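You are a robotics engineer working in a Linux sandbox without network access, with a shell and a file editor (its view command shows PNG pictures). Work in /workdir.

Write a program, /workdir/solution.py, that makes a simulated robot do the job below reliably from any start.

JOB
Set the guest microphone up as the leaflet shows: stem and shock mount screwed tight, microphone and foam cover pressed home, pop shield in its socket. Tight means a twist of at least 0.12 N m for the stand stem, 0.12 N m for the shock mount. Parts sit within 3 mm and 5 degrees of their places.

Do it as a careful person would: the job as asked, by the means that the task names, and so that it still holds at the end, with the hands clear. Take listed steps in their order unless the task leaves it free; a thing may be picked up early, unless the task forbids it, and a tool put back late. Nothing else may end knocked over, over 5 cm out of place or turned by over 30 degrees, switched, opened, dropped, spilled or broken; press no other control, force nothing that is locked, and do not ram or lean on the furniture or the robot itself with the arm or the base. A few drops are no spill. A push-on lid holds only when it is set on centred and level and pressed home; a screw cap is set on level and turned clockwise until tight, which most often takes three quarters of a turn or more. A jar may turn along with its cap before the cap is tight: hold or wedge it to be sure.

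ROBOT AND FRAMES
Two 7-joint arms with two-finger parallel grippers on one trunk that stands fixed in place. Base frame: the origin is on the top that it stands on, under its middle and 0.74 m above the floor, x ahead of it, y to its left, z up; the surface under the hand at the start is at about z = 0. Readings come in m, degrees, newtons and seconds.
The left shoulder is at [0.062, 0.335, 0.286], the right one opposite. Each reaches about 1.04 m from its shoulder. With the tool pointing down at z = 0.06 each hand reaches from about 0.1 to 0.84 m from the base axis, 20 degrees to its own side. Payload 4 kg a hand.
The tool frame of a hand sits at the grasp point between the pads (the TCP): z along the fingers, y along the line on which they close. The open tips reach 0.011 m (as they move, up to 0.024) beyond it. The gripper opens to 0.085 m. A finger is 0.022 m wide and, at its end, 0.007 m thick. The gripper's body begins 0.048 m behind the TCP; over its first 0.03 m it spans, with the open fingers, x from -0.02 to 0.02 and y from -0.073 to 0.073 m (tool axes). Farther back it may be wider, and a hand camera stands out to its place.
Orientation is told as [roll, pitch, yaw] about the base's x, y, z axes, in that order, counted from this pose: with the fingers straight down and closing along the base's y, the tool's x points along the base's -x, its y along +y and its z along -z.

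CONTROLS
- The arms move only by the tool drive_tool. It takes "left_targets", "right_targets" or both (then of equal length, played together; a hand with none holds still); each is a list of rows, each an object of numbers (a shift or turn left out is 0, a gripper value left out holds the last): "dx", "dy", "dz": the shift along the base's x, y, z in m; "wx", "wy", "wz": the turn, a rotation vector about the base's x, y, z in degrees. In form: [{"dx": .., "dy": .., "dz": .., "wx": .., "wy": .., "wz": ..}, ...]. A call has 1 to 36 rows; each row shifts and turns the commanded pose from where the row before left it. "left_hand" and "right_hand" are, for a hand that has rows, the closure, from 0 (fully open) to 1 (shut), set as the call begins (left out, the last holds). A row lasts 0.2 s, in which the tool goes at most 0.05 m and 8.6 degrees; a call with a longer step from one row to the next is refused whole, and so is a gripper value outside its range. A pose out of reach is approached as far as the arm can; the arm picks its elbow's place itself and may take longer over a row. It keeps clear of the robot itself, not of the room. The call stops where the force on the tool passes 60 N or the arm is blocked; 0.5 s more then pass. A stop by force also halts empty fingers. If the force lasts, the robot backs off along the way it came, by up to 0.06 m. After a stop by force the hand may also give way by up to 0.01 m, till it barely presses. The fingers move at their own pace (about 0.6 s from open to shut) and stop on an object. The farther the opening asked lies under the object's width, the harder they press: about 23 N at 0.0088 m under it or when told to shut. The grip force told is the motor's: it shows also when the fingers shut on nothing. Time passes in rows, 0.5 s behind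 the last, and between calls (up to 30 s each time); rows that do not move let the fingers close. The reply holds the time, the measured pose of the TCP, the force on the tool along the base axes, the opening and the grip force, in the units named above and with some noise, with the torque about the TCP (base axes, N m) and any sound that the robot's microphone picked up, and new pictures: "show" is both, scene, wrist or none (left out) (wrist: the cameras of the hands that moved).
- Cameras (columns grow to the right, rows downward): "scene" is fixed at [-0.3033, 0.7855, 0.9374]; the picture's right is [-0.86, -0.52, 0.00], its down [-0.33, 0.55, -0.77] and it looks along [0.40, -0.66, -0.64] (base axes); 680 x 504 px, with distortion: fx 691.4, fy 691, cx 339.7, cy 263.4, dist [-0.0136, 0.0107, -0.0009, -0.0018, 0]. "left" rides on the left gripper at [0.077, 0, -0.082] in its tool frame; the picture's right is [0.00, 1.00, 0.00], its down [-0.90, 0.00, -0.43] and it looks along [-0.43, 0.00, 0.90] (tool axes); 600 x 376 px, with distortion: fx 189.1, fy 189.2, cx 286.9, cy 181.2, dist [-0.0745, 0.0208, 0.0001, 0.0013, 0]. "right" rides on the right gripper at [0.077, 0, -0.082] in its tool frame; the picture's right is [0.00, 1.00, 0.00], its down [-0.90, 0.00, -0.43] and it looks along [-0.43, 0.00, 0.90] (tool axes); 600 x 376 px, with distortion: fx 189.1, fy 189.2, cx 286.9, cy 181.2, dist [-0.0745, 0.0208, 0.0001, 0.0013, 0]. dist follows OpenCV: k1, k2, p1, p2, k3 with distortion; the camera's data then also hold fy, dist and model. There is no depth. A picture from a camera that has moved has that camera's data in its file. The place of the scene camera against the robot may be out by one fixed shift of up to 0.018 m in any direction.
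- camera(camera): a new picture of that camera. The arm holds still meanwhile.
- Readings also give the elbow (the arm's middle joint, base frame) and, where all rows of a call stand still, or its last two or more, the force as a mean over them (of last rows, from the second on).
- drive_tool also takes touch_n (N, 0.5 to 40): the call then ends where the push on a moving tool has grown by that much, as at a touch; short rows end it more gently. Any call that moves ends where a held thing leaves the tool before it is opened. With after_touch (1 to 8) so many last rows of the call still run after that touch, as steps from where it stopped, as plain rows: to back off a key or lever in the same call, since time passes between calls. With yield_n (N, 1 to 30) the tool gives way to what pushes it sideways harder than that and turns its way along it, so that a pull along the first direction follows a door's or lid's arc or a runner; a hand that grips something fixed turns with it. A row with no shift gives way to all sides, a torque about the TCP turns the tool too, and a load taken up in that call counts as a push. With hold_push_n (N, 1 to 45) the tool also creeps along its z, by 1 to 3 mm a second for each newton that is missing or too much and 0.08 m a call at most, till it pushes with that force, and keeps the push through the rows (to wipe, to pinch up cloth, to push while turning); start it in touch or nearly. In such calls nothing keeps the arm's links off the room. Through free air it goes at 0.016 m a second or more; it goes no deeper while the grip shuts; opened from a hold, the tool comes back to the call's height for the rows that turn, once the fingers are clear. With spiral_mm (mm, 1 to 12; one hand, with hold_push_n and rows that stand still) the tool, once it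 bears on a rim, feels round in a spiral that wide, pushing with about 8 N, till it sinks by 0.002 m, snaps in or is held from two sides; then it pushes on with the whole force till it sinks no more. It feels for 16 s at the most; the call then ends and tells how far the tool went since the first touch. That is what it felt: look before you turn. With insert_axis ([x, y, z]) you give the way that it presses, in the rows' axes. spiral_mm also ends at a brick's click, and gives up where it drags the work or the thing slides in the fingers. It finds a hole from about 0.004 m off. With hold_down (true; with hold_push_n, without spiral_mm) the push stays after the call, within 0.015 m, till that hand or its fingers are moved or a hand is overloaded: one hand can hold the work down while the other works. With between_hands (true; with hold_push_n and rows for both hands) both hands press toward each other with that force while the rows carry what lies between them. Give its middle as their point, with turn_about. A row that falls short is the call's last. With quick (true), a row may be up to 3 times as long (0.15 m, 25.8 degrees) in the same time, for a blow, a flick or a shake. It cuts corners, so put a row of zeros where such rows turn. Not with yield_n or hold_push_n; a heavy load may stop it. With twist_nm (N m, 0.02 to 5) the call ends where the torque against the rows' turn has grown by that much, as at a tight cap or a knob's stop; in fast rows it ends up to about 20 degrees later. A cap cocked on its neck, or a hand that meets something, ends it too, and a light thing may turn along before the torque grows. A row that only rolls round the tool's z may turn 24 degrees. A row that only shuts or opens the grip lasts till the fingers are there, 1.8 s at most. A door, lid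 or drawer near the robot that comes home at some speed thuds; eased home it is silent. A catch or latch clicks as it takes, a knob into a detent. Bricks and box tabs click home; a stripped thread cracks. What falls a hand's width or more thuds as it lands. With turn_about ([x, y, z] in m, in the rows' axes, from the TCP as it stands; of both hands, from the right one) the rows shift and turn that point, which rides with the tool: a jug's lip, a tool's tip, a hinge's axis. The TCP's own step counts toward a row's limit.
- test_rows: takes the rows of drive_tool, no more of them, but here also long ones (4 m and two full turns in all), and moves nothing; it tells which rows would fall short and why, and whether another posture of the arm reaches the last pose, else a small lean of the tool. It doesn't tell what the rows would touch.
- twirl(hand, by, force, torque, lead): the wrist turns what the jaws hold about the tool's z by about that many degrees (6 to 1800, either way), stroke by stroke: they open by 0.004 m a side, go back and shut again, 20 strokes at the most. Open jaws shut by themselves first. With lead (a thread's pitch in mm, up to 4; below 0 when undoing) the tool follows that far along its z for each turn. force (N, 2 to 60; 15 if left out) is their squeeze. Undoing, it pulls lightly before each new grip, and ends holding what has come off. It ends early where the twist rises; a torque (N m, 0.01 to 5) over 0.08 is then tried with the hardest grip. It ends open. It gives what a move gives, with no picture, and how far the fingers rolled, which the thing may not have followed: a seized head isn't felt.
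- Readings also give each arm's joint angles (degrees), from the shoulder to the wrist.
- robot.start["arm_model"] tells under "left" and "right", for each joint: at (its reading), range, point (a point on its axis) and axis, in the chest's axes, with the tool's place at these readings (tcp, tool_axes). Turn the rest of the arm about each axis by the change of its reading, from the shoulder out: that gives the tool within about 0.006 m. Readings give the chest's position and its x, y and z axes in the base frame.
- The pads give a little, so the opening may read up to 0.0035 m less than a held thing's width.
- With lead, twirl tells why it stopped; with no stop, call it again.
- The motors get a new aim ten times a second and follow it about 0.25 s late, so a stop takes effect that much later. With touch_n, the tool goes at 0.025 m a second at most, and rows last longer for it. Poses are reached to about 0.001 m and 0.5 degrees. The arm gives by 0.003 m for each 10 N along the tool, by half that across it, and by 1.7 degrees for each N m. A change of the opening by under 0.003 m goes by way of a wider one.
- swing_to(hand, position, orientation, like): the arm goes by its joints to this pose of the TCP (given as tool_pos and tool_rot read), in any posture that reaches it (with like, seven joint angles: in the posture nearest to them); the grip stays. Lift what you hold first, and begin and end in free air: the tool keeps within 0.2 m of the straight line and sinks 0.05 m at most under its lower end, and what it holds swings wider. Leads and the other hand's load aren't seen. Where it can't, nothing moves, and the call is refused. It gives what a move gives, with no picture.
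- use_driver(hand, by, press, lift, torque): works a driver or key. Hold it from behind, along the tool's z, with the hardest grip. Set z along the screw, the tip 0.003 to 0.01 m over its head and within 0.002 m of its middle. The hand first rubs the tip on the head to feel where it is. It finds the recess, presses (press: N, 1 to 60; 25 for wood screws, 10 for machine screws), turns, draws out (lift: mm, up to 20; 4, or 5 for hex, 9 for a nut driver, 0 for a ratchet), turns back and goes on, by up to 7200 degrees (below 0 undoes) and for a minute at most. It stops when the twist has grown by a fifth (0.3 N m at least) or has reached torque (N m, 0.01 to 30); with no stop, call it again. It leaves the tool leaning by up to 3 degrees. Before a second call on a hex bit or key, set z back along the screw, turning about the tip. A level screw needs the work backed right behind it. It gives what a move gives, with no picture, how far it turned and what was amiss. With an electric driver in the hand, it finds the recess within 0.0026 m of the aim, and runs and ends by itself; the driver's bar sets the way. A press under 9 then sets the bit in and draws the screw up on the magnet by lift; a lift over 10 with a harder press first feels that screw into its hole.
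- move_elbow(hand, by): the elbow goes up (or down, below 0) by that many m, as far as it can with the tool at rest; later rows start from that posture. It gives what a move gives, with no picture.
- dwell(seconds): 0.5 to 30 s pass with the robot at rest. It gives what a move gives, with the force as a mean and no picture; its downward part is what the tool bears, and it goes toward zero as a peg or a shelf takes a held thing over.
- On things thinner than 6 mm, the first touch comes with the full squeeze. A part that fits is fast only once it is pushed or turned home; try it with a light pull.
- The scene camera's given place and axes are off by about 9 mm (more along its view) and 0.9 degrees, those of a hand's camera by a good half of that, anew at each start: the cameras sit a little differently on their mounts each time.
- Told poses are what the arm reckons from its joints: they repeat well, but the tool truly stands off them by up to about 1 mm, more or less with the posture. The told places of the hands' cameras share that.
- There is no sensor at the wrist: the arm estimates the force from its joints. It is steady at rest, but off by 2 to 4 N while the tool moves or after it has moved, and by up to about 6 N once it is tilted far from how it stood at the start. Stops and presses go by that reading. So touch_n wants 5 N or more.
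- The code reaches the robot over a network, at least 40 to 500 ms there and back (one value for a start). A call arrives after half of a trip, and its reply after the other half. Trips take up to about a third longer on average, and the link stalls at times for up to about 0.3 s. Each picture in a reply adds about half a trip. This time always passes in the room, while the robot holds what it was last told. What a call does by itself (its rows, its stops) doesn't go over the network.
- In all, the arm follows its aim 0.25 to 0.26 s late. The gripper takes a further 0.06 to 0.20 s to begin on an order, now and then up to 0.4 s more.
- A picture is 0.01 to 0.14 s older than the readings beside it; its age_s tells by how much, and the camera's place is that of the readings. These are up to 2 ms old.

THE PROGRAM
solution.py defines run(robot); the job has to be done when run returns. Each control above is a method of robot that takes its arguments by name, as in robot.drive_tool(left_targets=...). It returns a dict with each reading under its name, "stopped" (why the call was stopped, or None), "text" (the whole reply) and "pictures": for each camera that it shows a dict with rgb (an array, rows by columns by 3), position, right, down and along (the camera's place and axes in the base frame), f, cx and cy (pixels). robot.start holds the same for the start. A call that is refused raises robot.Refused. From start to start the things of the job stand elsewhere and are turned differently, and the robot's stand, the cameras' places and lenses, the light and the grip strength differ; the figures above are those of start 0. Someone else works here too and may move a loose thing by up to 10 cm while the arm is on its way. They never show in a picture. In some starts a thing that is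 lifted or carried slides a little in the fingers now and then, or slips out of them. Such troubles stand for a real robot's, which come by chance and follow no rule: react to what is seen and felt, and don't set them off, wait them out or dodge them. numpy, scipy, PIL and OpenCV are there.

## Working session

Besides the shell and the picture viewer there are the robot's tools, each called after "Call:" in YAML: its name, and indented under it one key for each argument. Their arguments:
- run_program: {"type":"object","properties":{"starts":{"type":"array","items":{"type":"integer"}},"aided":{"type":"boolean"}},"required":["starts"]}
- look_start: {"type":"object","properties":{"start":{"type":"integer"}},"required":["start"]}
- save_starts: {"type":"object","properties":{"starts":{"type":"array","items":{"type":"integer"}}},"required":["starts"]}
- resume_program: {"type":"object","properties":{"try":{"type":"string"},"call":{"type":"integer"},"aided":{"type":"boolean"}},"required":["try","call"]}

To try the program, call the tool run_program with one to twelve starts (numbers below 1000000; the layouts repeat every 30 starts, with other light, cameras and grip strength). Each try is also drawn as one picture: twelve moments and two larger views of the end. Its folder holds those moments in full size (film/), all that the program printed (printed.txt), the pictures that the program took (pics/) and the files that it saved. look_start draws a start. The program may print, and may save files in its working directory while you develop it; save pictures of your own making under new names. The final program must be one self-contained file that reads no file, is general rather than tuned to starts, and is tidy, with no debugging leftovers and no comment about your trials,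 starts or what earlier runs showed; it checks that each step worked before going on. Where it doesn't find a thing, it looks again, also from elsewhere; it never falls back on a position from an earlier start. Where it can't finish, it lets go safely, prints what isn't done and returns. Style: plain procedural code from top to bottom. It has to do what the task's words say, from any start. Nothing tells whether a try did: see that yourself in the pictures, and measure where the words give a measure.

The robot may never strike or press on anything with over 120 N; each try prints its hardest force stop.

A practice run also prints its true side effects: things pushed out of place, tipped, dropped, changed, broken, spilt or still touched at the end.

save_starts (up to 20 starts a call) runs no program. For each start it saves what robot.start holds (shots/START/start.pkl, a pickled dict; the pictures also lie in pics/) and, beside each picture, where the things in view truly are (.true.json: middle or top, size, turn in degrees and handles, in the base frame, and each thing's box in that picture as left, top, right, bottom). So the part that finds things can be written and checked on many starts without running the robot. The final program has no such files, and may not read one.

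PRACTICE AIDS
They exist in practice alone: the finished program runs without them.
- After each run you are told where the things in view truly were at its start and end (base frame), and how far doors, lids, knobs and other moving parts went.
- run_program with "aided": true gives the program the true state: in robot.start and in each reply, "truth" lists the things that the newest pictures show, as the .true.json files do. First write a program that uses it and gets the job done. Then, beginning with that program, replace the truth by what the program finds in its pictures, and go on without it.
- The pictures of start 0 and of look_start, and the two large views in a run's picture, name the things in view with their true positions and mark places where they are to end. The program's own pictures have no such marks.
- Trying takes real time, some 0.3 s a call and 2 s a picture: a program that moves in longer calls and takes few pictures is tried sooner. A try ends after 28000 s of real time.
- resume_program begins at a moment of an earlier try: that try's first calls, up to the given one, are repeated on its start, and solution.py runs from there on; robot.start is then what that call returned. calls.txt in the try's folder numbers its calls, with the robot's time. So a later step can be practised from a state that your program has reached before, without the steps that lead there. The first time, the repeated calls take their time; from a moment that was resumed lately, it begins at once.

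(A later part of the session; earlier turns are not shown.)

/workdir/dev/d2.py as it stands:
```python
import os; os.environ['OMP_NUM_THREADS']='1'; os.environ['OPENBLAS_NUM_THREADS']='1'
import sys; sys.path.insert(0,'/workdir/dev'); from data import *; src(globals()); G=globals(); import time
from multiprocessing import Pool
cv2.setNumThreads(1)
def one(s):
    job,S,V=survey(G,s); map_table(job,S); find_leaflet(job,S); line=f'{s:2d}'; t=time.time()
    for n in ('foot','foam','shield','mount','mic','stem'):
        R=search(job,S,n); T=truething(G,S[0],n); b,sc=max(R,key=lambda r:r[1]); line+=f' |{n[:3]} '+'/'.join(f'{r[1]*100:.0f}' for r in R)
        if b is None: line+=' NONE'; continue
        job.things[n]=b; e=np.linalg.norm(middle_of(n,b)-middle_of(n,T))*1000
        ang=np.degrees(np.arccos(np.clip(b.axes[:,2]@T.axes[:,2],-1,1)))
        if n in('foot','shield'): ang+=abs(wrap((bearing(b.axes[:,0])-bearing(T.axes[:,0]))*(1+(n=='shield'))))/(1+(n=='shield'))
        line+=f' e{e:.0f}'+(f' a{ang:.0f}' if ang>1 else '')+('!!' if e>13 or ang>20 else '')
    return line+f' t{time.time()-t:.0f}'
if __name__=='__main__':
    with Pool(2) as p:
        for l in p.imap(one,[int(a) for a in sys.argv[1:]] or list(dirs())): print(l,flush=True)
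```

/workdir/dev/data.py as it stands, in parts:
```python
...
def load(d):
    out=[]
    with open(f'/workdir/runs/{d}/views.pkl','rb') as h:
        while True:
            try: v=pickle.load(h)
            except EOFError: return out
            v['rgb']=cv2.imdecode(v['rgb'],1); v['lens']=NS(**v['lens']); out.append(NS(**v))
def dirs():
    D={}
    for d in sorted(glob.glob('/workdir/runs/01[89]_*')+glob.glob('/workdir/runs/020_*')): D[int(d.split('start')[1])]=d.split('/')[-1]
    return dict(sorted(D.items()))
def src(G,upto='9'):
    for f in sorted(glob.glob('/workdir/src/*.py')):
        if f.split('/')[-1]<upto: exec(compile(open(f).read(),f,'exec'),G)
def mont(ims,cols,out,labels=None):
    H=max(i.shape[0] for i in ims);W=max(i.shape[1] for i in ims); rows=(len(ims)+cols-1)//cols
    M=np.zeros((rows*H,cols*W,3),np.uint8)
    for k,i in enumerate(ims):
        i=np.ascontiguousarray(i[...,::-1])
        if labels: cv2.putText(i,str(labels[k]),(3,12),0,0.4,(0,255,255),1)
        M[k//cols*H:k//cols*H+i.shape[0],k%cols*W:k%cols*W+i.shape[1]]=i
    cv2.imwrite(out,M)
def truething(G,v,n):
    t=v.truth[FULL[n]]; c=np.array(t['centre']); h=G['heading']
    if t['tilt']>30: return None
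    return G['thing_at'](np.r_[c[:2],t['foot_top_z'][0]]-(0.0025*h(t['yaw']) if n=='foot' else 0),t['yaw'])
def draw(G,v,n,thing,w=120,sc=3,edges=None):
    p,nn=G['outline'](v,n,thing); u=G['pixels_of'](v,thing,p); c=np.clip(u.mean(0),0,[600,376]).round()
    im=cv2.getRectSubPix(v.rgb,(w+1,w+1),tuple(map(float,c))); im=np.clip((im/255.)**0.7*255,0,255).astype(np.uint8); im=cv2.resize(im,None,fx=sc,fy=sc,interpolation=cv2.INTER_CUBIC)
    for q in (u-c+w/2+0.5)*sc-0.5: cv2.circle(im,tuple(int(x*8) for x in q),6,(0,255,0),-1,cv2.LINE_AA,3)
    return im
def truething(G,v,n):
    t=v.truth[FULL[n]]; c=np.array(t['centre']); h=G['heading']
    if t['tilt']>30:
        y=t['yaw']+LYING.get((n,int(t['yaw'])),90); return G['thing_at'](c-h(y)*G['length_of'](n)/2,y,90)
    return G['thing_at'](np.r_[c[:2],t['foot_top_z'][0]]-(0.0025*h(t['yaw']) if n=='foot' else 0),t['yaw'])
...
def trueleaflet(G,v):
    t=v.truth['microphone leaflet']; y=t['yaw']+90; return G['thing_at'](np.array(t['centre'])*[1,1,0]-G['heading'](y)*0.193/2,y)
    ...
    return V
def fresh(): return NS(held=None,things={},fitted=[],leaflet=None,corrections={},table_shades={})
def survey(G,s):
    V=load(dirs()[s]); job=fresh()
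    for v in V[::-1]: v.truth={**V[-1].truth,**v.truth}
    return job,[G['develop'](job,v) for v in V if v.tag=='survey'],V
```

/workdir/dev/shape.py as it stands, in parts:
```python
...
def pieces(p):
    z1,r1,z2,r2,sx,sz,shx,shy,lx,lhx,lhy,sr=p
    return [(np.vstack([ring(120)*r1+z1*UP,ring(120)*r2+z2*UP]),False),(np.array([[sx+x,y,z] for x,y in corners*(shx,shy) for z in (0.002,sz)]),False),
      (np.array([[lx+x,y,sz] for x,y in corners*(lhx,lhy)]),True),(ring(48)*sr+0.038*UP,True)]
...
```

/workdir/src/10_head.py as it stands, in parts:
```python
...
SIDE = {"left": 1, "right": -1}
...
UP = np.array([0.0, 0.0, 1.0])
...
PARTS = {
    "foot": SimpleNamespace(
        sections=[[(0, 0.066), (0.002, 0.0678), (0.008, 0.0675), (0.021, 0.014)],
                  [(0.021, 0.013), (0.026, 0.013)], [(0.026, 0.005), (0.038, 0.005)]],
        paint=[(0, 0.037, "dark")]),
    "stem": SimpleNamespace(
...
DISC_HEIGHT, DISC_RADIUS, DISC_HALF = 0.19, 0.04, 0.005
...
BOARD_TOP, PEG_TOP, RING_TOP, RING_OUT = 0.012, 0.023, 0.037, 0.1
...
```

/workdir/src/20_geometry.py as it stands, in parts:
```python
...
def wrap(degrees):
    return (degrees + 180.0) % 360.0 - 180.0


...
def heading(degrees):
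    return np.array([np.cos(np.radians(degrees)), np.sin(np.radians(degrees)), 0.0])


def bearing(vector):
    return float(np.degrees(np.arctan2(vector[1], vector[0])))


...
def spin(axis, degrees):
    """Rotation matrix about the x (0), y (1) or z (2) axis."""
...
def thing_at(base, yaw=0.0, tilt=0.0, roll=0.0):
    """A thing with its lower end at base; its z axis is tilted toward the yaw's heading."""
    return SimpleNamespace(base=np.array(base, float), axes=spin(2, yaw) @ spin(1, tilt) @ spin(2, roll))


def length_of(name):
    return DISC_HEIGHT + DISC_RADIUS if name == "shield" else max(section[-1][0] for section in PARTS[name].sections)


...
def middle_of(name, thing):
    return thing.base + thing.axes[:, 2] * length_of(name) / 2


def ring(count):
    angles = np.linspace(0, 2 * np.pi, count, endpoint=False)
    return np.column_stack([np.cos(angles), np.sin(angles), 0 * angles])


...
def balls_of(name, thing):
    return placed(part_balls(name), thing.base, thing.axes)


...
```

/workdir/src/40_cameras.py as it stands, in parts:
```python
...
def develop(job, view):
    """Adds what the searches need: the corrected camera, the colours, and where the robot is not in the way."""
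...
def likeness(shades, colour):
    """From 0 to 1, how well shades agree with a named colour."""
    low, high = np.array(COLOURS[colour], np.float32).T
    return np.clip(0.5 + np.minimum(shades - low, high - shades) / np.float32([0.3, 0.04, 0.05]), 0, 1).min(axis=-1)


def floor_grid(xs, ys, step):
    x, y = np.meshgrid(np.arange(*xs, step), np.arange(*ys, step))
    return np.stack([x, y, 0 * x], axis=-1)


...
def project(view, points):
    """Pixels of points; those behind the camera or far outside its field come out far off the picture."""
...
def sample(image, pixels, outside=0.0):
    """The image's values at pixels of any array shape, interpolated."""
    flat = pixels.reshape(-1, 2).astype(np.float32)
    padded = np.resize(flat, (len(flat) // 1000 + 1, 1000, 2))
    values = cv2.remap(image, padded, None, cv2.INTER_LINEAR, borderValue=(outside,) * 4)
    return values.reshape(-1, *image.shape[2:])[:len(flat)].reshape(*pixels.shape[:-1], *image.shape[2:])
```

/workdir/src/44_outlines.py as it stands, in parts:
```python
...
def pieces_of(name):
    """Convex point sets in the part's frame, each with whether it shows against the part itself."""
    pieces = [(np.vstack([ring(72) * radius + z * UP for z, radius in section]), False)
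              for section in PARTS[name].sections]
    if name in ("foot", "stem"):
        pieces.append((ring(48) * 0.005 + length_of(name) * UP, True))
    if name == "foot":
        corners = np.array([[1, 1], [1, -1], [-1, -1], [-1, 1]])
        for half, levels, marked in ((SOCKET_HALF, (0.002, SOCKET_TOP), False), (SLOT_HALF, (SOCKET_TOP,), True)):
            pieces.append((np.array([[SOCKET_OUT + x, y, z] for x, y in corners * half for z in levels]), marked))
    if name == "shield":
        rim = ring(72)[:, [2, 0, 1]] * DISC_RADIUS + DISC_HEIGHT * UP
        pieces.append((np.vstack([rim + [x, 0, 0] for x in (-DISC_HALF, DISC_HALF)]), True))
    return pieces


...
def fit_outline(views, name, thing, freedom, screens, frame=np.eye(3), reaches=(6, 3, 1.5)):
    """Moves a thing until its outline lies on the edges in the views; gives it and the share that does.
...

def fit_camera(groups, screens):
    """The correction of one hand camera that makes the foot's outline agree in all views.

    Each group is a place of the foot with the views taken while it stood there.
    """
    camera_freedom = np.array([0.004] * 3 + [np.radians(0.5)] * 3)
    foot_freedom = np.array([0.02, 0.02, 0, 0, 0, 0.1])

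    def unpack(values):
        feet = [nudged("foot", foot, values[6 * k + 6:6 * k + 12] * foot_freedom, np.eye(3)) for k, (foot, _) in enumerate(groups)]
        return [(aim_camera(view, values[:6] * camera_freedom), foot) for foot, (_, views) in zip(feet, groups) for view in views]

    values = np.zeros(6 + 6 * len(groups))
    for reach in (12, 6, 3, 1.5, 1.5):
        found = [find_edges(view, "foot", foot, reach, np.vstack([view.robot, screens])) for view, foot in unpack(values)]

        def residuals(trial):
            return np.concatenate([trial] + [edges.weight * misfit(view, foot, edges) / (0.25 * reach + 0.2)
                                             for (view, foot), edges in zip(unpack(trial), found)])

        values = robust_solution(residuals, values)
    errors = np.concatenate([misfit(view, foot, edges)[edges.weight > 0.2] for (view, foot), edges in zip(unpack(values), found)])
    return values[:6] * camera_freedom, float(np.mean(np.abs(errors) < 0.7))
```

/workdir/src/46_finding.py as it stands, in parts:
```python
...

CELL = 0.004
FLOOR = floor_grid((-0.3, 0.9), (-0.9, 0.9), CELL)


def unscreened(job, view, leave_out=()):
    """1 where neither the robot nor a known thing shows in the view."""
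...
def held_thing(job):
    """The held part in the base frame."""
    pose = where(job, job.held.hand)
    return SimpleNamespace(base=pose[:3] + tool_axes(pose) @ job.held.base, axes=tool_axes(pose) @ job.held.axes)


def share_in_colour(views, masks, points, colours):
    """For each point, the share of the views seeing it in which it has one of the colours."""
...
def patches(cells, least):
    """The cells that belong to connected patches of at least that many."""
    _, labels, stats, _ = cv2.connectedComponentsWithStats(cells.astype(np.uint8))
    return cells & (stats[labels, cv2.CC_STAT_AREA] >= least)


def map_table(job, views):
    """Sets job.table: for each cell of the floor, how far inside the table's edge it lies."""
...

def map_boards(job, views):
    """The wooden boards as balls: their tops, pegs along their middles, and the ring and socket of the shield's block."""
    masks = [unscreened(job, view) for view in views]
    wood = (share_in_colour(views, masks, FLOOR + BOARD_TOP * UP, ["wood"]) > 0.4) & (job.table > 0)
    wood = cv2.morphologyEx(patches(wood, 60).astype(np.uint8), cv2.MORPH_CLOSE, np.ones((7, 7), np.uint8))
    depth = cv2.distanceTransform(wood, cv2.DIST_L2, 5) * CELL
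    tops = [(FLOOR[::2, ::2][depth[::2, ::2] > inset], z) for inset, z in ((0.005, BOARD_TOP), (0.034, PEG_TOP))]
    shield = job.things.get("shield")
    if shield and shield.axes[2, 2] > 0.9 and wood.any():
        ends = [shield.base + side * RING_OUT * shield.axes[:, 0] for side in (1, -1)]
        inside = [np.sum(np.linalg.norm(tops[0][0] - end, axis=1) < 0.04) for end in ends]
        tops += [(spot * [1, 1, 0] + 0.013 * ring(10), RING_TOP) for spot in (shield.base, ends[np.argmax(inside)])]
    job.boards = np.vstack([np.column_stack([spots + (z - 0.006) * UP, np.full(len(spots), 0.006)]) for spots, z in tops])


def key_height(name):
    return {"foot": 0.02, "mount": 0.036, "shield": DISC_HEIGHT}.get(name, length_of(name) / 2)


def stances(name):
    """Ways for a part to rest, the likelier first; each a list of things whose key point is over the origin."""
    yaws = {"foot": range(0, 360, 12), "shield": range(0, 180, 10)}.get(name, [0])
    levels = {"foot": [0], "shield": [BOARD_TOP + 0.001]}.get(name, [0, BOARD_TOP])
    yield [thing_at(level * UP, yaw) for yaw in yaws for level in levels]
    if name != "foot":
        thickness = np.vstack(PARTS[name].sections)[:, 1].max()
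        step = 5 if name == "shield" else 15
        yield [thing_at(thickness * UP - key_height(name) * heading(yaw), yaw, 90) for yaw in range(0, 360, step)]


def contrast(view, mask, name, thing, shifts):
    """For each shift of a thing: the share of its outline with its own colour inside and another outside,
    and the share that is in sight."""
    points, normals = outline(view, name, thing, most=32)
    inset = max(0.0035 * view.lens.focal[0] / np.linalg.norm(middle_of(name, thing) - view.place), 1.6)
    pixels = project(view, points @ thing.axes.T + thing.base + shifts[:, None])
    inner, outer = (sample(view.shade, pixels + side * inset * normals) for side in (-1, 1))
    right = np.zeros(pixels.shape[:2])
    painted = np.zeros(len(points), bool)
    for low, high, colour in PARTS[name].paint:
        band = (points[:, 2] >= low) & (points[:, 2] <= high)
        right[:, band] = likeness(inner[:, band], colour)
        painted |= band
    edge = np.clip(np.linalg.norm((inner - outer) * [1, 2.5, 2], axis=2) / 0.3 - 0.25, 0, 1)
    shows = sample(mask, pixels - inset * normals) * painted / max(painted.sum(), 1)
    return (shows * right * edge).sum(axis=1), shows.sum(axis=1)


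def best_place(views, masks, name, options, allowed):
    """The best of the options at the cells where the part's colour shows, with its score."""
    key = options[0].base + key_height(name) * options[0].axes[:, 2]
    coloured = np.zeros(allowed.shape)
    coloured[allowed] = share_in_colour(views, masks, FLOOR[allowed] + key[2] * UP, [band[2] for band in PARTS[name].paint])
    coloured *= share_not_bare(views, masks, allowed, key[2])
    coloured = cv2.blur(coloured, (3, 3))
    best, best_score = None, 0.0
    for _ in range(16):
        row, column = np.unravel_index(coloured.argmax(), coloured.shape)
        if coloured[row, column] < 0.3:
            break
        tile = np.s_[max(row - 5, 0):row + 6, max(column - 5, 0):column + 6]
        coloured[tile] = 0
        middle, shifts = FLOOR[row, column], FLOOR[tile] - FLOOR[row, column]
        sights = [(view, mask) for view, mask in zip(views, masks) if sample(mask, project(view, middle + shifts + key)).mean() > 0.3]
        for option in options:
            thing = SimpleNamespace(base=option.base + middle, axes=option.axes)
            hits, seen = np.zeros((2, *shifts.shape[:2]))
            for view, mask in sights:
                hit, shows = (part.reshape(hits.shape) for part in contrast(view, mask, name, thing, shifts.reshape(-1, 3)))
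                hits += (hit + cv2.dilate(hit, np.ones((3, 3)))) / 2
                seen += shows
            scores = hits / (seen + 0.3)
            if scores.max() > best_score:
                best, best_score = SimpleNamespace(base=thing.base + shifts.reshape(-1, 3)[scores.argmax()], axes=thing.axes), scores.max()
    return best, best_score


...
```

```bash
cd /workdir && python - <<'E'
p='src/46_finding.py'; s=open(p).read()
a=s.index('def best_place(')
s=s[:a]+'''def standing_out(views, masks, name, height):
    """For each cell, how much a blob of the part's colour and no more than its width shows at a height over it."""
    width = 2 * DISC_RADIUS if name == "shield" else 2 * np.vstack(PARTS[name].sections)[:, 1].max()
    disc = cv2.getStructuringElement(cv2.MORPH_ELLIPSE, (int(width / CELL) * 2 + 1,) * 2)
    votes, seen = np.zeros((2, *FLOOR.shape[:2]), np.float32)
    for view, mask in zip(views, masks):
        pixels = project(view, FLOOR + height * UP)
        own = np.max([likeness(view.shade, colour) for _, _, colour in PARTS[name].paint], axis=0)
        foreign = np.clip(np.linalg.norm(view.shade * SHADE_WEIGHTS, axis=2) / 0.6, 0, 1)
        shows = sample(mask, pixels)
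        votes += shows * cv2.morphologyEx(np.maximum(sample(own * foreign, pixels), 1 - shows), cv2.MORPH_TOPHAT, disc)
        seen += shows
    return cv2.blur(votes / (seen + 0.7), (int(width / CELL / 3) * 2 + 1,) * 2)


def best_place(views, masks, name, options, allowed):
    """The best of the options at the allowed cells where the part's colour stands out, with its score."""
    key = options[0].base + key_height(name) * options[0].axes[:, 2]
    promise = standing_out(views, masks, name, key[2]) * allowed
    enough = max(0.6 * promise.max(), 0.1)
    best, best_score = None, 0.0
    for _ in range(8):
        row, column = np.unravel_index(promise.argmax(), promise.shape)
        if promise[row, column] < enough:
            break
        tile = np.s_[max(row - 5, 0):row + 6, max(column - 5, 0):column + 6]
        promise[max(row - 7, 0):row + 8, max(column - 7, 0):column + 8] = 0
        middle, shifts = FLOOR[row, column], FLOOR[tile] - FLOOR[row, column]
        sights = [(view, mask) for view, mask in zip(views, masks) if sample(mask, project(view, middle + shifts + key)).mean() > 0.3]
        for option in options:
            thing = SimpleNamespace(base=option.base + middle, axes=option.axes)
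            hits, seen = np.zeros((2, *shifts.shape[:2]))
            for view, mask in sights:
                hit, shows = (part.reshape(hits.shape) for part in contrast(view, mask, name, thing, shifts.reshape(-1, 3)))
                hits += (hit + cv2.dilate(hit, np.ones((3, 3)))) / 2
                seen += shows
            scores = hits / (seen + 0.3)
            if scores.max() > best_score:
                best, best_score = SimpleNamespace(base=thing.base + shifts.reshape(-1, 3)[scores.argmax()], axes=thing.axes), scores.max()
    return best, best_score


def search(job, views, name, near=None):
    """Looks for a part in the views, all over the table or near a point; gives the best guess and its score."""
    masks = [unscreened(job, view, [name]) for view in views]
    allowed = job.table > 0.01
    if near is not None:
        allowed &= np.linalg.norm((FLOOR - near)[..., :2], axis=-1) < 0.16
    return [best_place(views, masks, name, options, allowed) for options in stances(name)]
'''
s=s.replace("* [1, 2.5, 2], axis=2)","* SHADE_WEIGHTS, axis=2)").replace("CELL = 0.004\n","CELL = 0.004\nSHADE_WEIGHTS = np.float32([1, 2.5, 2])\n")
s=s.replace('''    if name != "foot":
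        thickness''','''    if name != "foot" and name != "shield":
        thickness''')
open(p,'w').write(s)
p='src/44_outlines.py'; s=open(p).read()
s=s.replace("def fit_camera(groups, screens):","def fit_camera(groups, screens, slack=0.02):").replace("np.array([0.02, 0.02, 0, 0, 0, 0.1])","np.array([slack, slack, 0, 0, 0, 0.1])")
open(p,'w').write(s)
p='dev/d2.py'; s=open(p).read()
s=s.replace("job.things[n]=b; e=","""if n=='foot':
            for h in SIDE: fit_camera([(b,[v for v in S if v.hand==h])],np.zeros((0,4)),0.001)
            b=fit_outline(S,n,b,(.01,.01,0,0,0,5),np.zeros((0,4)))
        if n in('foam','mount') and R[0][1]>R[1][1]-.1: b=R[0][0]
        M=[unscreened(job,v,[n]) for v in S]; sh=floor_grid((-.004,.005),(-.004,.005),.002).reshape(-1,3); cs=[contrast(v,m,n,T,sh) for v,m in zip(S,M)]; line+=f' T{100*(sum(c[0] for c in cs)/(sum(c[1] for c in cs)+.3)).max():.0f}'
        job.things[n]=b; e=""").replace("line+=f' e{e:.0f}'+(f' a{ang:.0f}' if ang>1 else '')+('!!' if e>13 or ang>20 else '')","line+=f' e{e:.0f} a{ang:.0f}!!' if e>10 or ang>20 else ''")
open(p,'w').write(s)
E
time python dev/d2.py 0 1 2 3 4 5 6 9 13 15 18 23
```

```text
 0 |foo 82 T92 |foa 49/49 T45 |shi 74 T73 |mou 57/57 T51 |mic 45/18 T45 |ste 80/58 T80 t10
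 1 |foo 45 T90 |foa 49/52 T46 |shi 70 T74 |mou 54/53 T55 |mic 42/24 T44 |ste 76/47 T76 t11
 2 |foo 56 T77 |foa 44/46 T43 e13 a0!! |shi 72 T64 |mou 49/50 T46 |mic 48/28 T49 |ste 67/58 T61 t11
 3 |foo 52 T86 |foa 50/48 T50 |shi 64 T68 |mou 59/59 T64 |mic 35/29 T37 |ste 83/53 T83 t9
 4 |foo 58 T89 |foa 41/45 T41 |shi 59 T55 e284 a15!! |mou 43/55 T42 e7 a90!! |mic 46/32 T46 |ste 75/43 T73 t13
 5 |foo 59 T83 |foa 55/48 T55 |shi 60 T62 |mou 46/53 T50 |mic 54/28 T52 |ste 49/75 T77 t11
 6 |foo 70 T70 |foa 41/36 T40 |shi 66 T62 |mou 69/64 T68 |mic 33/32 T64 e39 a90!! |ste 63/47 T52 e13 a0!! t9
 9 |foo 55 T70 |foa 41/41 T43 |shi 60 T61 |mou 51/57 T52 |mic 44/21 T44 |ste 76/61 T73 t10
13 |foo 76 T91 |foa 56/55 T52 |shi 65 T73 |mou 66/60 T64 |mic 56/27 T57 |ste 75/49 T75 t11
15 |foo 49 T71 |foa 42/44 T44 |shi 60 T59 e461 a17!! |mou 61/59 T59 |mic 40/23 T38 |ste 79/56 T81 t9
18 |foo 57 T82 |foa 41/44 T37 |shi 65 T64 |mou 62/58 T63 |mic 35/24 T37 |ste 69/69 T68 t12
23 |foo 48 T78 |foa 41/44 T40 |shi 18 T62 e301 a34!! |mou 71/67 T72 |mic 39/19 T29 |ste 70/49 T65 t12
real	1m15.492s
user	2m26.427s
sys	0m1.931s
```

```bash
cd /workdir && python - <<'E'
p='src/46_finding.py'; s=open(p).read()
a=s.index('def map_boards('); b=s.index('def key_height')
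s=s[:a]+'''def map_wood(job, views):
    """Sets job.wood: for each cell, how far inside a wooden board's edge it lies."""
    wood = share_in_colour(views, [unscreened(job, view) for view in views], FLOOR + BOARD_TOP * UP, ["wood"]) > 0.4
    wood = patches(wood & (job.table > 0), 60).astype(np.uint8)
    wood = cv2.morphologyEx(wood, cv2.MORPH_CLOSE, cv2.getStructuringElement(cv2.MORPH_ELLIPSE, (15, 15)))
    job.wood = cv2.distanceTransform(wood, cv2.DIST_L2, 5) * CELL


def map_boards(job):
    """The boards as balls: their tops, pegs along their middles, and the ring and socket of the shield's block."""
    tops = [(FLOOR[::2, ::2][job.wood[::2, ::2] > inset], z) for inset, z in ((0.005, BOARD_TOP), (0.034, PEG_TOP))]
    shield = job.things.get("shield")
    if shield and stands(shield):
        ends = [shield.base + side * RING_OUT * shield.axes[:, 0] for side in (1, -1)]
        inside = [np.sum(np.linalg.norm(tops[0][0] - end, axis=1) < 0.04) for end in ends]
        tops += [(spot * [1, 1, 0] + 0.013 * ring(10), RING_TOP) for spot in (shield.base, ends[np.argmax(inside)])]
    job.boards = np.vstack([np.column_stack([spots + (z - 0.006) * UP, np.full(len(spots), 0.006)]) for spots, z in tops])


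'''+s[b:]
s=s.replace('''    inner, outer = (sample(view.shade, pixels + side * inset * normals) for side in (-1, 1))
''','''    deep, inner, outer = (sample(view.shade, pixels + step * inset * normals) for step in (-2, -1, 1))
''').replace("likeness(inner[:, band], colour)","np.maximum(likeness(inner[:, band], colour), likeness(deep[:, band], colour))")
s=s.replace('''        tile = np.s_[max(row - 5, 0):row + 6, max(column - 5, 0):column + 6]
        promise[max(row - 7, 0):row + 8, max(column - 7, 0):column + 8] = 0
''','''        tile = np.s_[max(row - 6, 0):row + 7, max(column - 6, 0):column + 7]
        promise[tile] = 0
''').replace("max(0.6 * promise.max(), 0.1)","max(0.5 * promise.max(), 0.08)")
s=s.replace("    promise = standing_out(views, masks, name, key[2]) * allowed\n","    promise = standing_out(views, masks, name, key[2]) * allowed\n")
s=s.replace("    return [best_place(views, masks, name, options, allowed) for options in stances(name)]","    return [best_place(views, masks, name, options, allowed & (job.wood > 0.012) if name == 'shield' and stands(options[0]) else allowed) for options in stances(name)]")
open(p,'w').write(s)
p='src/20_geometry.py'; s=open(p).read()
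s=s.replace('def length_of(name):','''def stands(thing):
    return thing.axes[2, 2] > 0.98


def length_of(name):''')
open(p,'w').write(s)
E
sed -i 's/find_leaflet(job,S); line/find_leaflet(job,S); map_wood(job,S); line/' dev/d2.py; time python dev/d2.py
```

```text
 0 |foo 93 T93 |foa 80/69 T79 |shi 88 T89 |mou 77/74 T75 |mic 54/31 T54 |ste 83/59 T82 t12
 1 |foo 56 T88 |foa 87/78 T83 |shi 82 T82 |mou 71/66 T68 |mic 46/25 T41 |ste 75/49 T73 t14
 2 |foo 69 T92 |foa 89/72 T87 |shi 86 T81 |mou 72/65 T72 |mic 54/38 T55 |ste 75/63 T74 t16
 3 |foo 65 T91 |foa 93/70 T94 |shi 85 T86 |mou 75/72 T78 |mic 43/30 T47 |ste 83/61 T84 t18
 4 |foo 73 T93 |foa 84/63 T84 |shi 72 T80 |mou 64/62 T60 |mic 61/39 T62 |ste 73/44 T67 t15
 5 |foo 74 T91 |foa 93/73 T93 |shi 80 T80 |mou 67/72 T68 |mic 62/36 T64 |ste 51/77 T83 e11 a174!! t16
 6 |foo 83 T85 |foa 75/54 T70 |shi 80 T73 |mou 80/76 T74 |mic 37/39 T67 e17 a4!! |ste 63/51 T52 e13 a0!! t12
 7 |foo 84 T88 |foa 85/68 T85 |shi 87 T84 |mou 73/70 T73 |mic 47/25 T50 |ste 77/54 T71 t18
 8 |foo 77 T92 |foa 93/71 T93 |shi 91 T91 |mou 81/74 T84 |mic 56/25 T60 |ste 66/67 T64 e794 a90!! t14
 9 |foo 68 T87 |foa 85/68 T82 |shi 73 T69 |mou 64/66 T64 |mic 51/25 T51 |ste 80/65 T76 e13 a0!! t17
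10 |foo 87 T92 |foa 90/72 T89 |shi 74 T77 |mou 74/67 T72 |mic 56/22 T56 |ste 84/55 T85 t16
11 |foo 84 T92 |foa 87/69 T86 |shi 82 T91 |mou 82/74 T82 |mic 42/80 T82 |ste 81/60 T79 t17
12 |foo 75 T88 |foa 79/61 T79 |shi 85 T89 |mou 64/60 T63 |mic 53/28 T51 |ste 80/45 T79 t18
13 |foo 88 T93 |foa 93/85 T93 |shi 80 T83 |mou 83/75 T85 |mic 64/29 T65 |ste 76/51 T75 t17
14 |foo 78 T92 |foa 86/67 T85 |shi 86 T81 |mou 73/65 T73 |mic 51/21 T55 |ste 78/54 T78 t18
15 |foo 63 T85 |foa 84/63 T85 |shi 71 T67 |mou 75/77 T74 e19 a0!! |mic 41/23 T41 |ste 79/57 T81 t11
16 |foo 82 T90 |foa 93/74 T93 |shi 76 T79 |mou 81/72 T82 |mic 65/37 T67 |ste 82/67 T85 t18
17 |foo 87 T89 |foa 90/71 T88 |shi 84 T82 |mou 67/64 T68 |mic 56/26 T59 |ste 79/63 T82 t19
18 |foo 71 T90 |foa 84/64 T77 |shi 83 T80 |mou 75/69 T77 |mic 51/33 T44 |ste 77/69 T76 t18
19 |foo 78 T89 |foa 90/73 T86 |shi 78 T73 |mou 68/63 T64 |mic 56/29 T52 |ste 77/58 T77 t20
20 |foo 75 T93 |foa 91/68 T93 |shi 89 T91 |mou 77/70 T79 |mic 59/30 T62 |ste 75/53 T76 t17
21 |foo 83 T92 |foa 90/75 T93 |shi 70 T73 |mou 54/54 T50 |mic 55/27 T55 |ste 68/50 T63 t17
22 |foo 72 T91 |foa 93/70 T93 |shi 80 T85 |mou 68/67 T69 |mic 67/26 T69 |ste 86/67 T86 t18
23 |foo 60 T91 |foa 84/64 T81 |shi 79 T81 |mou 79/76 T78 |mic 58/26 T53 |ste 79/54 T77 t17
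24 |foo 91 T93 |foa 93/80 T93 |shi 78 T87 |mou 75/68 T75 |mic 58/36 T59 |ste 84/44 T86 t17
26 |foo 65 T87 |foa 87/71 T87 |shi 73 T74 |mou 77/84 T82 e4 a90!! |mic 55/24 T53 |ste 48/75 T73 t16
real	4m4.008s
user	7m49.823s
sys	0m4.568s
```

```bash
cd /workdir && python - <<'E'
p='src/46_finding.py'; s=open(p).read()
a=s.index('def key_height'); b=s.index('def contrast')
s=s[:a]+'''def key_height(name):
    """The height on a part of the middle of its bulk."""
    return {"foot": 0.02, "mount": 0.036, "shield": DISC_HEIGHT}.get(name, length_of(name) / 2)


def thickness_of(name):
    return np.vstack(PARTS[name].sections)[:, 1].max()


def stances(name):
    """The part standing, and lying, in all its headings; each with the middle of its bulk over the origin."""
    yaws = {"foot": range(0, 360, 12), "shield": range(0, 180, 10)}.get(name, [0])
    level = BOARD_TOP + 0.001 if name == "shield" else 0
    yield [thing_at(level * UP, yaw) for yaw in yaws]
    if name != "foot":
        yield [thing_at(thickness_of(name) * UP - key_height(name) * heading(yaw), yaw, 90)
               for yaw in range(0, 360, 6 if name == "shield" else 15)]


def variants(job, name, thing):
    """The thing and its look-alikes: end for end, and up on a board."""
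    things = [thing]
    if name in ("mount", "foam") or name in ("stem", "mic") and not stands(thing):
        pivot = length_of(name) if stands(thing) else 2 * key_height(name)
        things.append(SimpleNamespace(base=thing.base + pivot * thing.axes[:, 2], axes=thing.axes * [1, -1, -1]))
    on_wood = (np.linalg.norm((FLOOR[job.wood > 0] - middle_of(name, thing))[:, :2], axis=1) < 0.03).any()
    if on_wood and name not in ("foot", "shield"):
        things += [SimpleNamespace(base=thing.base + BOARD_TOP * UP, axes=thing.axes) for thing in things]
    return things


'''+s[b:]
s=s.replace("2 * np.vstack(PARTS[name].sections)[:, 1].max()\n    disc","2 * thickness_of(name)\n    disc")
a=s.index('def search(')
s=s[:a]+'''def guesses(job, views, name, near=None):
    """The best place of a part in each stance, all over the table or near a point, with their scores."""
    masks = [unscreened(job, view, [name]) for view in views]
    allowed = (job.table > 0.02) & ~job.ruled_out.get(name, np.zeros(FLOOR.shape[:2], bool))
    if near is not None:
        allowed &= cells_near(near, 0.16)
    found = []
    for options in stances(name):
        in_block = name == "shield" and stands(options[0])
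        found.append(best_place(views, masks, name, options, allowed & (job.wood > 0.012) if in_block else allowed))
    return [(thing, score) for thing, score in found if score > 0.25]


def cells_near(point, distance):
    return np.linalg.norm((FLOOR - point)[..., :2], axis=-1) < distance


def screens_for(job, leave_out):
    things = dict(job.things, **({job.held.name: held_thing(job)} if job.held else {}))
    return np.vstack([np.zeros((0, 4))] + [balls_of(name, thing) for name, thing in things.items() if name not in leave_out])


def refine(job, views, name, thing, reaches=(8, 4, 2, 1.5)):
    """Fits a resting part to close views; its quality tells, from 0 to 1, how well edges and colours agree."""
    if abs(thing.axes[2, 2]) > 0.98:
        freedom, frame = (0.005, 0.005, 0, 0, 0, 6 * (name in ("foot", "shield"))), np.eye(3)
    else:
        freedom, frame = (0.005, 0.005, 0.001, 0, 2, 8), spin(2, bearing(thing.axes[:, 2]))
    fitted = fit_outline(views, name, thing, freedom, screens_for(job, [name]), frame, reaches)
    hit, shows = contrast(views[-1], unscreened(job, views[-1], [name]), name, fitted, np.zeros((1, 3)))
    fitted.quality = fitted.match[-1] * np.sqrt(hit[0] / (shows[0] + 0.05))
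    return fitted


def recognise(job, view, name, near):
    """The part as a close view shows it near a point, or None."""
    found = guesses(job, [view], name, near)
    fits = [refine(job, [view], name, variant) for thing, score in found if score > 0.6 * max(score for _, score in found)
            for variant in variants(job, name, thing)]
    return sorted(fits, key=lambda fit: -fit.quality)
'''
open(p,'w').write(s)
p='dev/data.py'; s=open(p).read()
s=s.replace("table_shades={})","table_shades={},ruled_out={})")
open(p,'w').write(s)
E
cat > dev/d3.py <<'E'
import os; os.environ['OMP_NUM_THREADS']='1'; os.environ['OPENBLAS_NUM_THREADS']='1'
import sys; sys.path.insert(0,'/workdir/dev'); from data import *; src(globals()); G=globals(); import time
from multiprocessing import Pool
cv2.setNumThreads(1); C=pickle.load(open('/workdir/dev/cal.pkl','rb'))
def one(s):
    job,S,V=survey(G,s); map_table(job,S); job.leaflet=trueleaflet(G,S[0]); map_wood(job,S); line=f'{s:2d}'; t=time.time(); job.corrections={h:C[s,h] for h in SIDE}; out=[]
    for n in PARTS:
        vs=[v for v in V if v.tag==('calib' if n=='foot' else n)]
        for k,v in enumerate(vs[:1]+vs[2:3]):
            develop(job,v); job.things={m:truething(G,v,m) for m in PARTS}; T=job.things[n]
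            R=recognise(job,v,n,middle_of(n,T))
            def wrong(b):
                e=np.linalg.norm(middle_of(n,b)-middle_of(n,T))*1000; ang=np.degrees(np.arccos(np.clip(b.axes[:,2]@T.axes[:,2],-1,1)))
                if n in('foot','shield'): ang+=abs(wrap((bearing(b.axes[:,0])-bearing(T.axes[:,0]))*(1+(n=='shield'))))/(1+(n=='shield'))
                return f'e{e:.0f}a{ang:.0f}' if e>5 or ang>5 else ''
            good=max([b.quality for b in R if not wrong(b)],default=0); bad=max([(b.quality,wrong(b)) for b in R if wrong(b)],default=(0,''))
            out.append((n,k,good,bad[0]))
            if good<0.55 or bad[0]>good-0.08: line+=f' |{n}{k} {good:.2f} vs {bad[0]:.2f} {bad[1]}'
    return line+f' t{time.time()-t:.0f}',out
if __name__=='__main__':
    O=[]
    with Pool(2) as p:
        for l,o in p.imap(one,[int(a) for a in sys.argv[1:]] or list(dirs())): print(l,flush=True); O+=o
    for n in PARTS:
        for k in (0,1): print(n,k,np.percentile([o[2] for o in O if o[:2]==(n,k)] or [0],[0,10,50]).round(2),np.percentile([o[3] for o in O if o[:2]==(n,k)] or [0],[50,90,100]).round(2),end='  ')
        print()
E
time python dev/d3.py
```

```text
 0 t15
 1 |foot1 0.00 vs 0.84 e2a30 t14
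 2 |stem1 0.00 vs 0.55 e15a0 t15
 3 t15
 4 |foot0 0.00 vs 0.80 e2a6 t15
 5 |foot0 0.00 vs 0.96 e2a31 |stem1 0.00 vs 0.31 e10a174 t16
 6 |mic0 0.00 vs 0.27 e41a168 t15
 7 t15
 8 |foot1 0.00 vs 0.92 e1a34 |stem1 0.00 vs 0.40 e25a0 |mount0 0.00 vs 0.00  t14
 9 |foot1 0.00 vs 0.75 e1a7 t14
10 t17
11 |mic0 0.00 vs 0.42 e3a7 t17
12 t15
13 |foot0 0.00 vs 0.85 e2a7 t17
14 t13
15 t12
16 t16
17 t15
18 |stem1 0.00 vs 0.18 e41a90 t12
19 t15
20 |foot0 0.00 vs 0.88 e2a29 t13
21 t15
22 t12
23 t12
24 |foot1 0.00 vs 0.49 e1a63 t15
26 |stem0 0.00 vs 0.40 e4a14 t11
foot 0 [0.   0.   0.97] [0.   0.82 0.96]  foot 1 [0.   0.   0.95] [0.   0.62 0.92]  
stem 0 [0.   0.77 0.93] [0.   0.44 0.56]  stem 1 [0.   0.   0.61] [0.29 0.41 0.55]  
mount 0 [0.   0.89 0.98] [0.7  0.78 0.8 ]  mount 1 [0.85 0.9  0.92] [0.46 0.56 0.59]  
mic 0 [0.   0.84 0.97] [0.   0.46 0.53]  mic 1 [0.57 0.58 0.65] [0.   0.23 0.34]  
foam 0 [0.95 0.98 0.98] [0.32 0.46 0.74]  foam 1 [0.87 0.97 0.98] [0.44 0.53 0.74]  
shield 0 [0.92 0.94 0.97] [0. 0. 0.]  shield 1 [0.83 0.88 0.92] [0.   0.3  0.34]  
real	3m21.025s
user	6m16.459s
sys	0m10.434s
```

```bash
cd /workdir && cat > dev/d4.py <<'E'
import sys; sys.path.insert(0,'/workdir/dev'); from data import *; src(globals()); G=globals()
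C=pickle.load(open('/workdir/dev/cal.pkl','rb')); ims=[];lab=[]
for a in sys.argv[1:]:
    s,n,k=a.split(','); s=int(s); job,S,V=survey(G,s); map_table(job,S); job.leaflet=trueleaflet(G,S[0]); map_wood(job,S); job.corrections={h:C[s,h] for h in SIDE}
    v=[v for v in V if v.tag==('calib' if n=='foot' else n)][2*int(k)]; develop(job,v); job.things={m:truething(G,v,m) for m in PARTS}; T=job.things[n]
    f=refine(job,[v],n,T); m=unscreened(job,v,[n]); v.rgb=(v.rgb*(0.5+0.5*m[...,None])).astype(np.uint8)
    ims.append(draw(G,v,n,f,w=150,sc=2)); lab.append(f'{a} q{f.quality:.2f} m{f.match[0]:.2f} '+str([round(float(sc),2) for _,sc in guesses(job,[v],n,T.base)]))
mont(ims,5,'/workdir/pics/a.png',lab)
E
python dev/d4.py 2,stem,1 5,stem,1 8,stem,1 18,stem,1 26,stem,0 6,mic,0 11,mic,0 8,mount,0 24,foot,1 5,foot,0
```

```text
(no output)
```

View /workdir/pics/a.png

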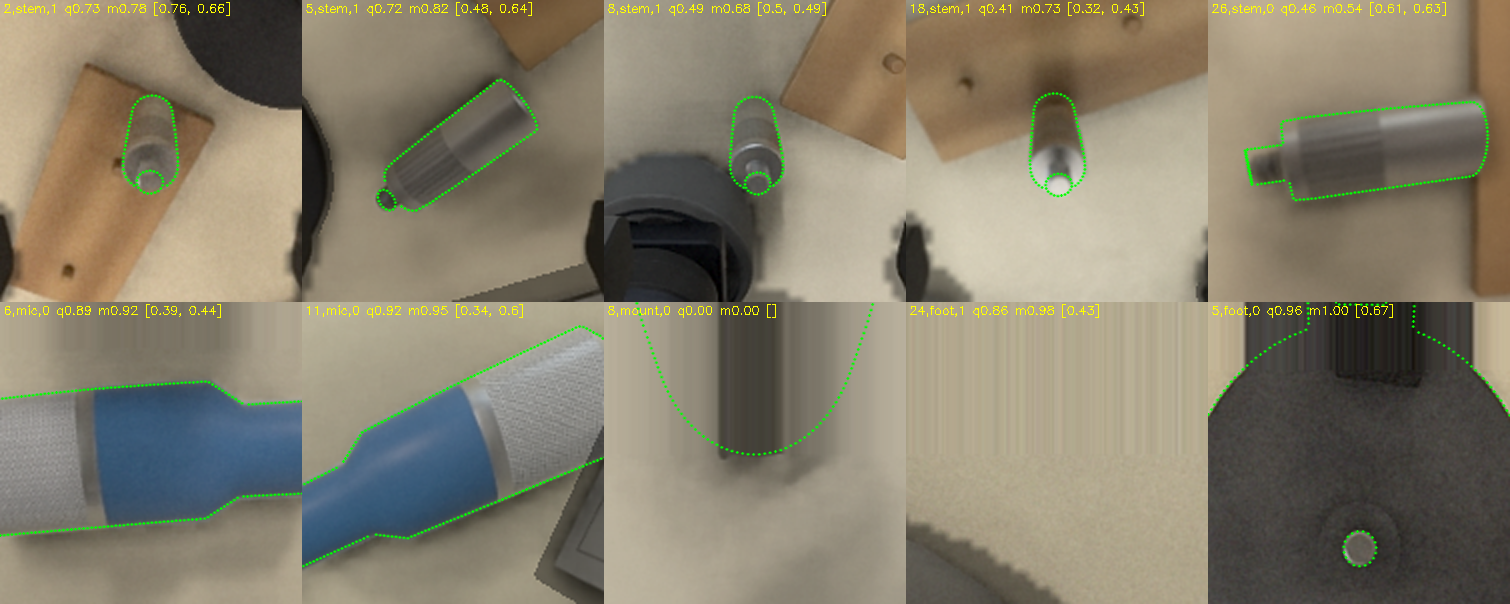

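```bash
cd /workdir && python - <<'E'
p='src/46_finding.py'; s=open(p).read()
s=s.replace('range(0, 360, 12), "shield": range(0, 180, 10)','range(0, 360, 6), "shield": range(0, 180, 6)')
s=s.replace('''               for yaw in range(0, 360, 6 if name == "shield" else 15)]''','''               for yaw in np.arange(0, 360, min(0.75 / length_of(name), 12))]''')
s=s.replace("def variants(job, name, thing):","def variants(job, view, name, thing):").replace("variants(job, name, thing)]","variants(job, view, name, thing)]")
s=s.replace('''    on_wood = (np.linalg.norm((FLOOR[job.wood > 0] - middle_of(name, thing))[:, :2], axis=1) < 0.03).any()
    if on_wood and name not in ("foot", "shield"):
        things += [SimpleNamespace(base=thing.base + BOARD_TOP * UP, axes=thing.axes) for thing in things]
''','''    sight = view.place - middle_of(name, thing)
    if job.wood[cells_near(middle_of(name, thing), 0.035)].any() and name not in ("foot", "shield"):
        things += [SimpleNamespace(base=thing.base + sight * BOARD_TOP / sight[2], axes=thing.axes) for thing in things]
''')
open(p,'w').write(s)
p='src/44_outlines.py'; s=open(p).read()
s=s.replace('''    if name == "foot":
        corners''','''    if name == "stem":
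        pieces.append((ring(72) * 0.011 + 0.06 * UP, True))
    if name == "foot":
        corners''')
open(p,'w').write(s)
E
time python dev/d3.py 1 2 4 5 6 8 9 11 13 18 20 26
```

```text
 1 t21
 2 t25
 4 t26
 5 |foot0 0.00 vs 0.96 e2a31 |stem0 0.00 vs 0.50 e1a7 |stem1 0.00 vs 0.43 e16a9 t25
 6 |mic0 0.00 vs 0.25 e42a168 t22
 8 |foot1 0.00 vs 0.93 e1a28 |stem1 0.49 vs 0.43 e17a82 |mount0 0.00 vs 0.00  t24
 9 t20
11 t27
13 t30
18 |stem1 0.50 vs 0.29 e14a0 t23
20 t24
26 |stem0 0.00 vs 0.44 e6a4 t23
foot 0 [0.   0.91 0.95] [0.   0.   0.96]  foot 1 [0.   0.88 0.94] [0.   0.   0.93]  
stem 0 [0.   0.07 0.89] [0.45 0.5  0.66]  stem 1 [0.   0.45 0.69] [0.33 0.46 0.53]  
mount 0 [0.   0.7  0.98] [0.7  0.78 0.8 ]  mount 1 [0.85 0.86 0.91] [0.51 0.55 0.56]  
mic 0 [0.   0.81 0.96] [0.   0.33 0.51]  mic 1 [0.57 0.59 0.63] [0.   0.18 0.3 ]  
foam 0 [0.98 0.98 0.98] [0.31 0.37 0.5 ]  foam 1 [0.87 0.95 0.98] [0.48 0.6  0.74]  
shield 0 [0.93 0.95 0.97] [0. 0. 0.]  shield 1 [0.88 0.9  0.93] [0.   0.26 0.31]  
real	2m32.782s
user	4m49.560s
sys	0m4.856s
```

```bash
cd /workdir && sed -i "s/    f=refine(job,\[v\],n,T); m=/    gs=guesses(job,[v],n,T.base); g=gs[-1][0]; f=recognise(job,v,n,T.base)[0]; pr=standing_out([v],[unscreened(job,v,[n])],n,thickness_of(n)); i,j=np.unravel_index((np.linalg.norm((FLOOR-middle_of(n,T))[...,:2],axis=2)).argmin(),pr.shape); ims.append(cv2.resize(np.dstack([np.clip(pr[i-25:i+25,j-25:j+25]*255,0,255).astype(np.uint8)]*3),None,fx=6,fy=6)); lab.append('promise'); ims.append(draw(G,v,n,g,w=150,sc=2)); lab.append('guess'); m=/; s/mont(ims,5/mont(ims,6/" dev/d4.py && python dev/d4.py 5,stem,0 5,stem,1 26,stem,0 6,mic,0
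```

```text
(no output)
```

View /workdir/pics/a.png

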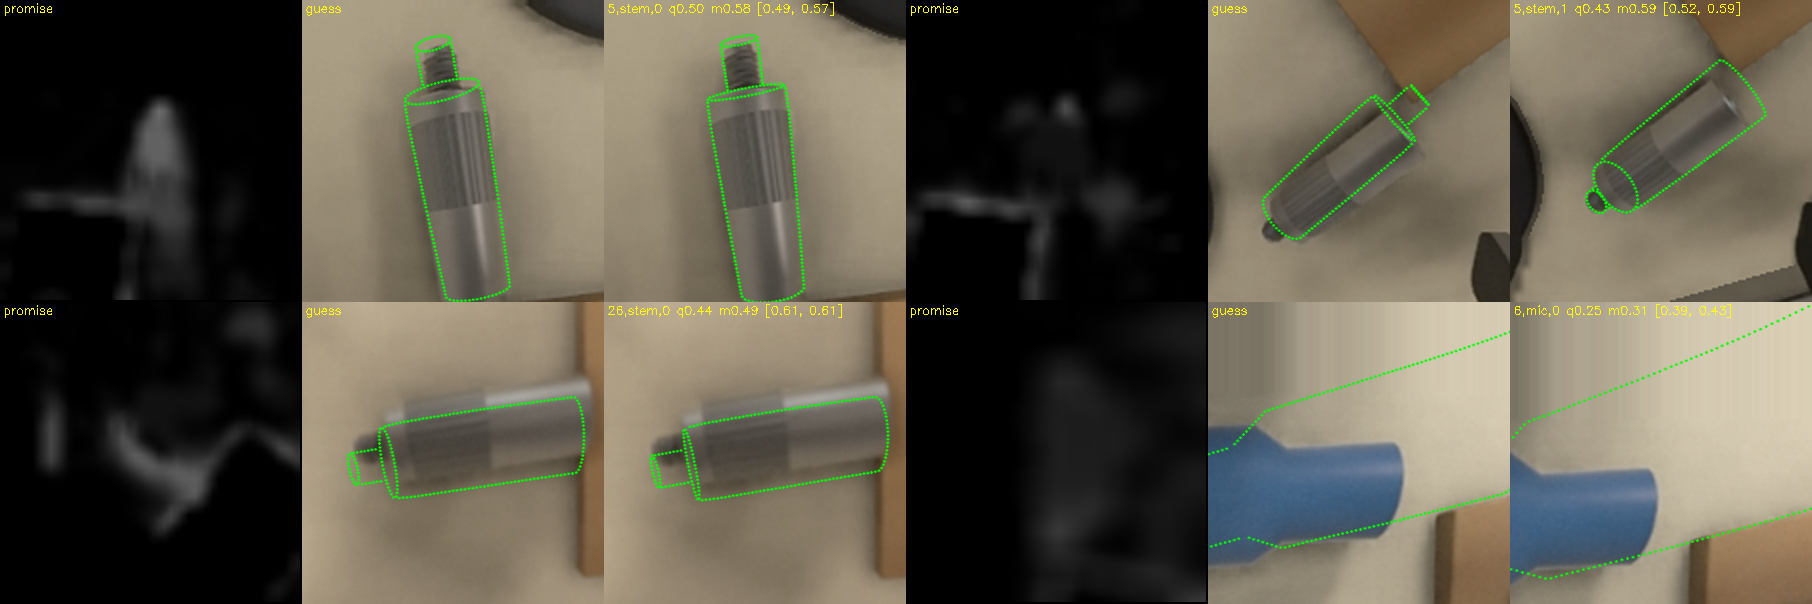

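```bash
cd /workdir && python - <<'E'
p='src/46_finding.py'; s=open(p).read()
s=s.replace("SHADE_WEIGHTS = np.float32([1, 2.5, 2])","SHADE_WEIGHTS = np.float32([0.7, 4, 4])")
s=s.replace("    edge = np.clip(np.linalg.norm((inner - outer) * SHADE_WEIGHTS, axis=2) / 0.3 - 0.25, 0, 1)\n",
"    steps = [np.linalg.norm((inside - outer) * SHADE_WEIGHTS, axis=2) for inside in (inner, deep)]\n    edge = np.clip((steps[0] + np.minimum(steps[1], 3 * steps[0])) / 0.7 - 0.25, 0, 1)\n")
s=s.replace("cv2.morphologyEx(np.maximum(sample(own * foreign, pixels), 1 - shows), cv2.MORPH_TOPHAT, disc)","cv2.morphologyEx(sample(own * foreign, pixels) * shows, cv2.MORPH_TOPHAT, disc)")
s=s.replace("axis=2) / 0.6, 0, 1)","axis=2) / 0.6 - 0.25, 0, 1)")
s=s.replace("def best_place(views, masks, name, options, allowed):","def best_place(views, masks, name, options, allowed, near):")
s=s.replace("    best, best_score = None, 0.0\n    for _ in range(8)","    if near is not None:\n        promise[cells_near(near, CELL)] = 1\n    best, best_score = None, 0.0\n    for _ in range(8)")
s=s.replace("if in_block else allowed))","if in_block else allowed, near))")
open(p,'w').write(s)
E
sed -i 's/R=search(job,S,n)/R=guesses(job,S,n) or [(None,0)]/; s/if n in(.foam.,.mount.) and R\[0\]\[1\]>R\[1\]\[1\]-.1/if R[0][1]>R[-1][1]-.05/' dev/d2.py
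sed -i 's/R=recognise(job,v,n,middle_of(n,T))/R=recognise(job,v,n,middle_of(n,T)+[.005,-.005,0])/; s/    for n in PARTS:\n        vs/XX/' dev/d3.py; sed -i "0,/    for n in PARTS:/s//    for n in ('stem','mic','mount'):/" dev/d3.py
time python dev/d3.py 2 5 6 8 11 18 20 26 | grep -v "^foo\|^foa\|^shi"; time python dev/d2.py 5 6 8 9 15 23 21 26
```

```text
 2 t4
 5 |stem0 0.00 vs 0.56 e1a7 |stem1 0.00 vs 0.60 e11a179 t4
 6 t4
 8 |stem1 0.00 vs 0.40 e48a117 |mount0 0.00 vs 0.00  t4
11 t6
18 t4
20 t3
26 |stem0 0.00 vs 0.41 e2a8 t5
stem 0 [0.   0.   0.88] [0.46 0.59 0.69]  stem 1 [0.   0.   0.63] [0.39 0.57 0.6 ]  
mount 0 [0.   0.47 0.98] [0.74 0.78 0.78]  mount 1 [0.84 0.84 0.87] [0.49 0.49 0.49]  
mic 0 [0.9  0.92 0.96] [0.   0.39 0.51]  mic 1 [0.61 0.64 0.75] [0.23 0.27 0.29]  
 5 |foo 77 T91 |foa 93/74 T93 |shi 83/41 T81 |mou 68/74 T68 e5 a90!! |mic 65/34 T65 |ste 48/81 T82 t47
 6 |foo 84 T86 |foa 80/56 T75 |shi 84/39 T81 |mou 82/79 T78 |mic 54/82 T78 |ste 60/51 T49 t29
 8 |foo 80 T91 |foa 93/73 T93 |shi 91/43 T91 |mou 82/75 T85 |mic 68/34 T70 |ste 63/69 T60 e866 a90!! t54
 9 |foo 69 T86 |foa 85/68 T82 |shi 75/45 T71 |mou 66/69 T64 |mic 64/29 T66 |ste 81/64 T79 t52
15 |foo 64 T83 |foa 84/65 T85 |shi 71/40 T68 |mou 75/78 T74 |mic 44/25 T47 e14 a0!! |ste 64/53 T66 t29
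23 |foo 63 T92 |foa 89/67 T92 |shi 82/46 T81 |mou 79/79 T79 e14 a0!! |mic 71/29 T71 |ste 73/52 T72 t43
21 |foo 85 T90 |foa 90/74 T93 |shi 71/29 T74 |mou 50/55 T51 e14 a0!! |mic 66/33 T65 |ste 58/41 T55 t51
26 |foo 66 T85 |foa 86/70 T85 |shi 78/41 T75 |mou 78/85 T84 |mic 67/30 T65 |ste 46/74 T71 e10 a177!! t40
real	0m23.770s
user	0m39.563s
sys	0m1.804s

real	3m11.603s
user	5m53.682s
sys	0m1.378s
```

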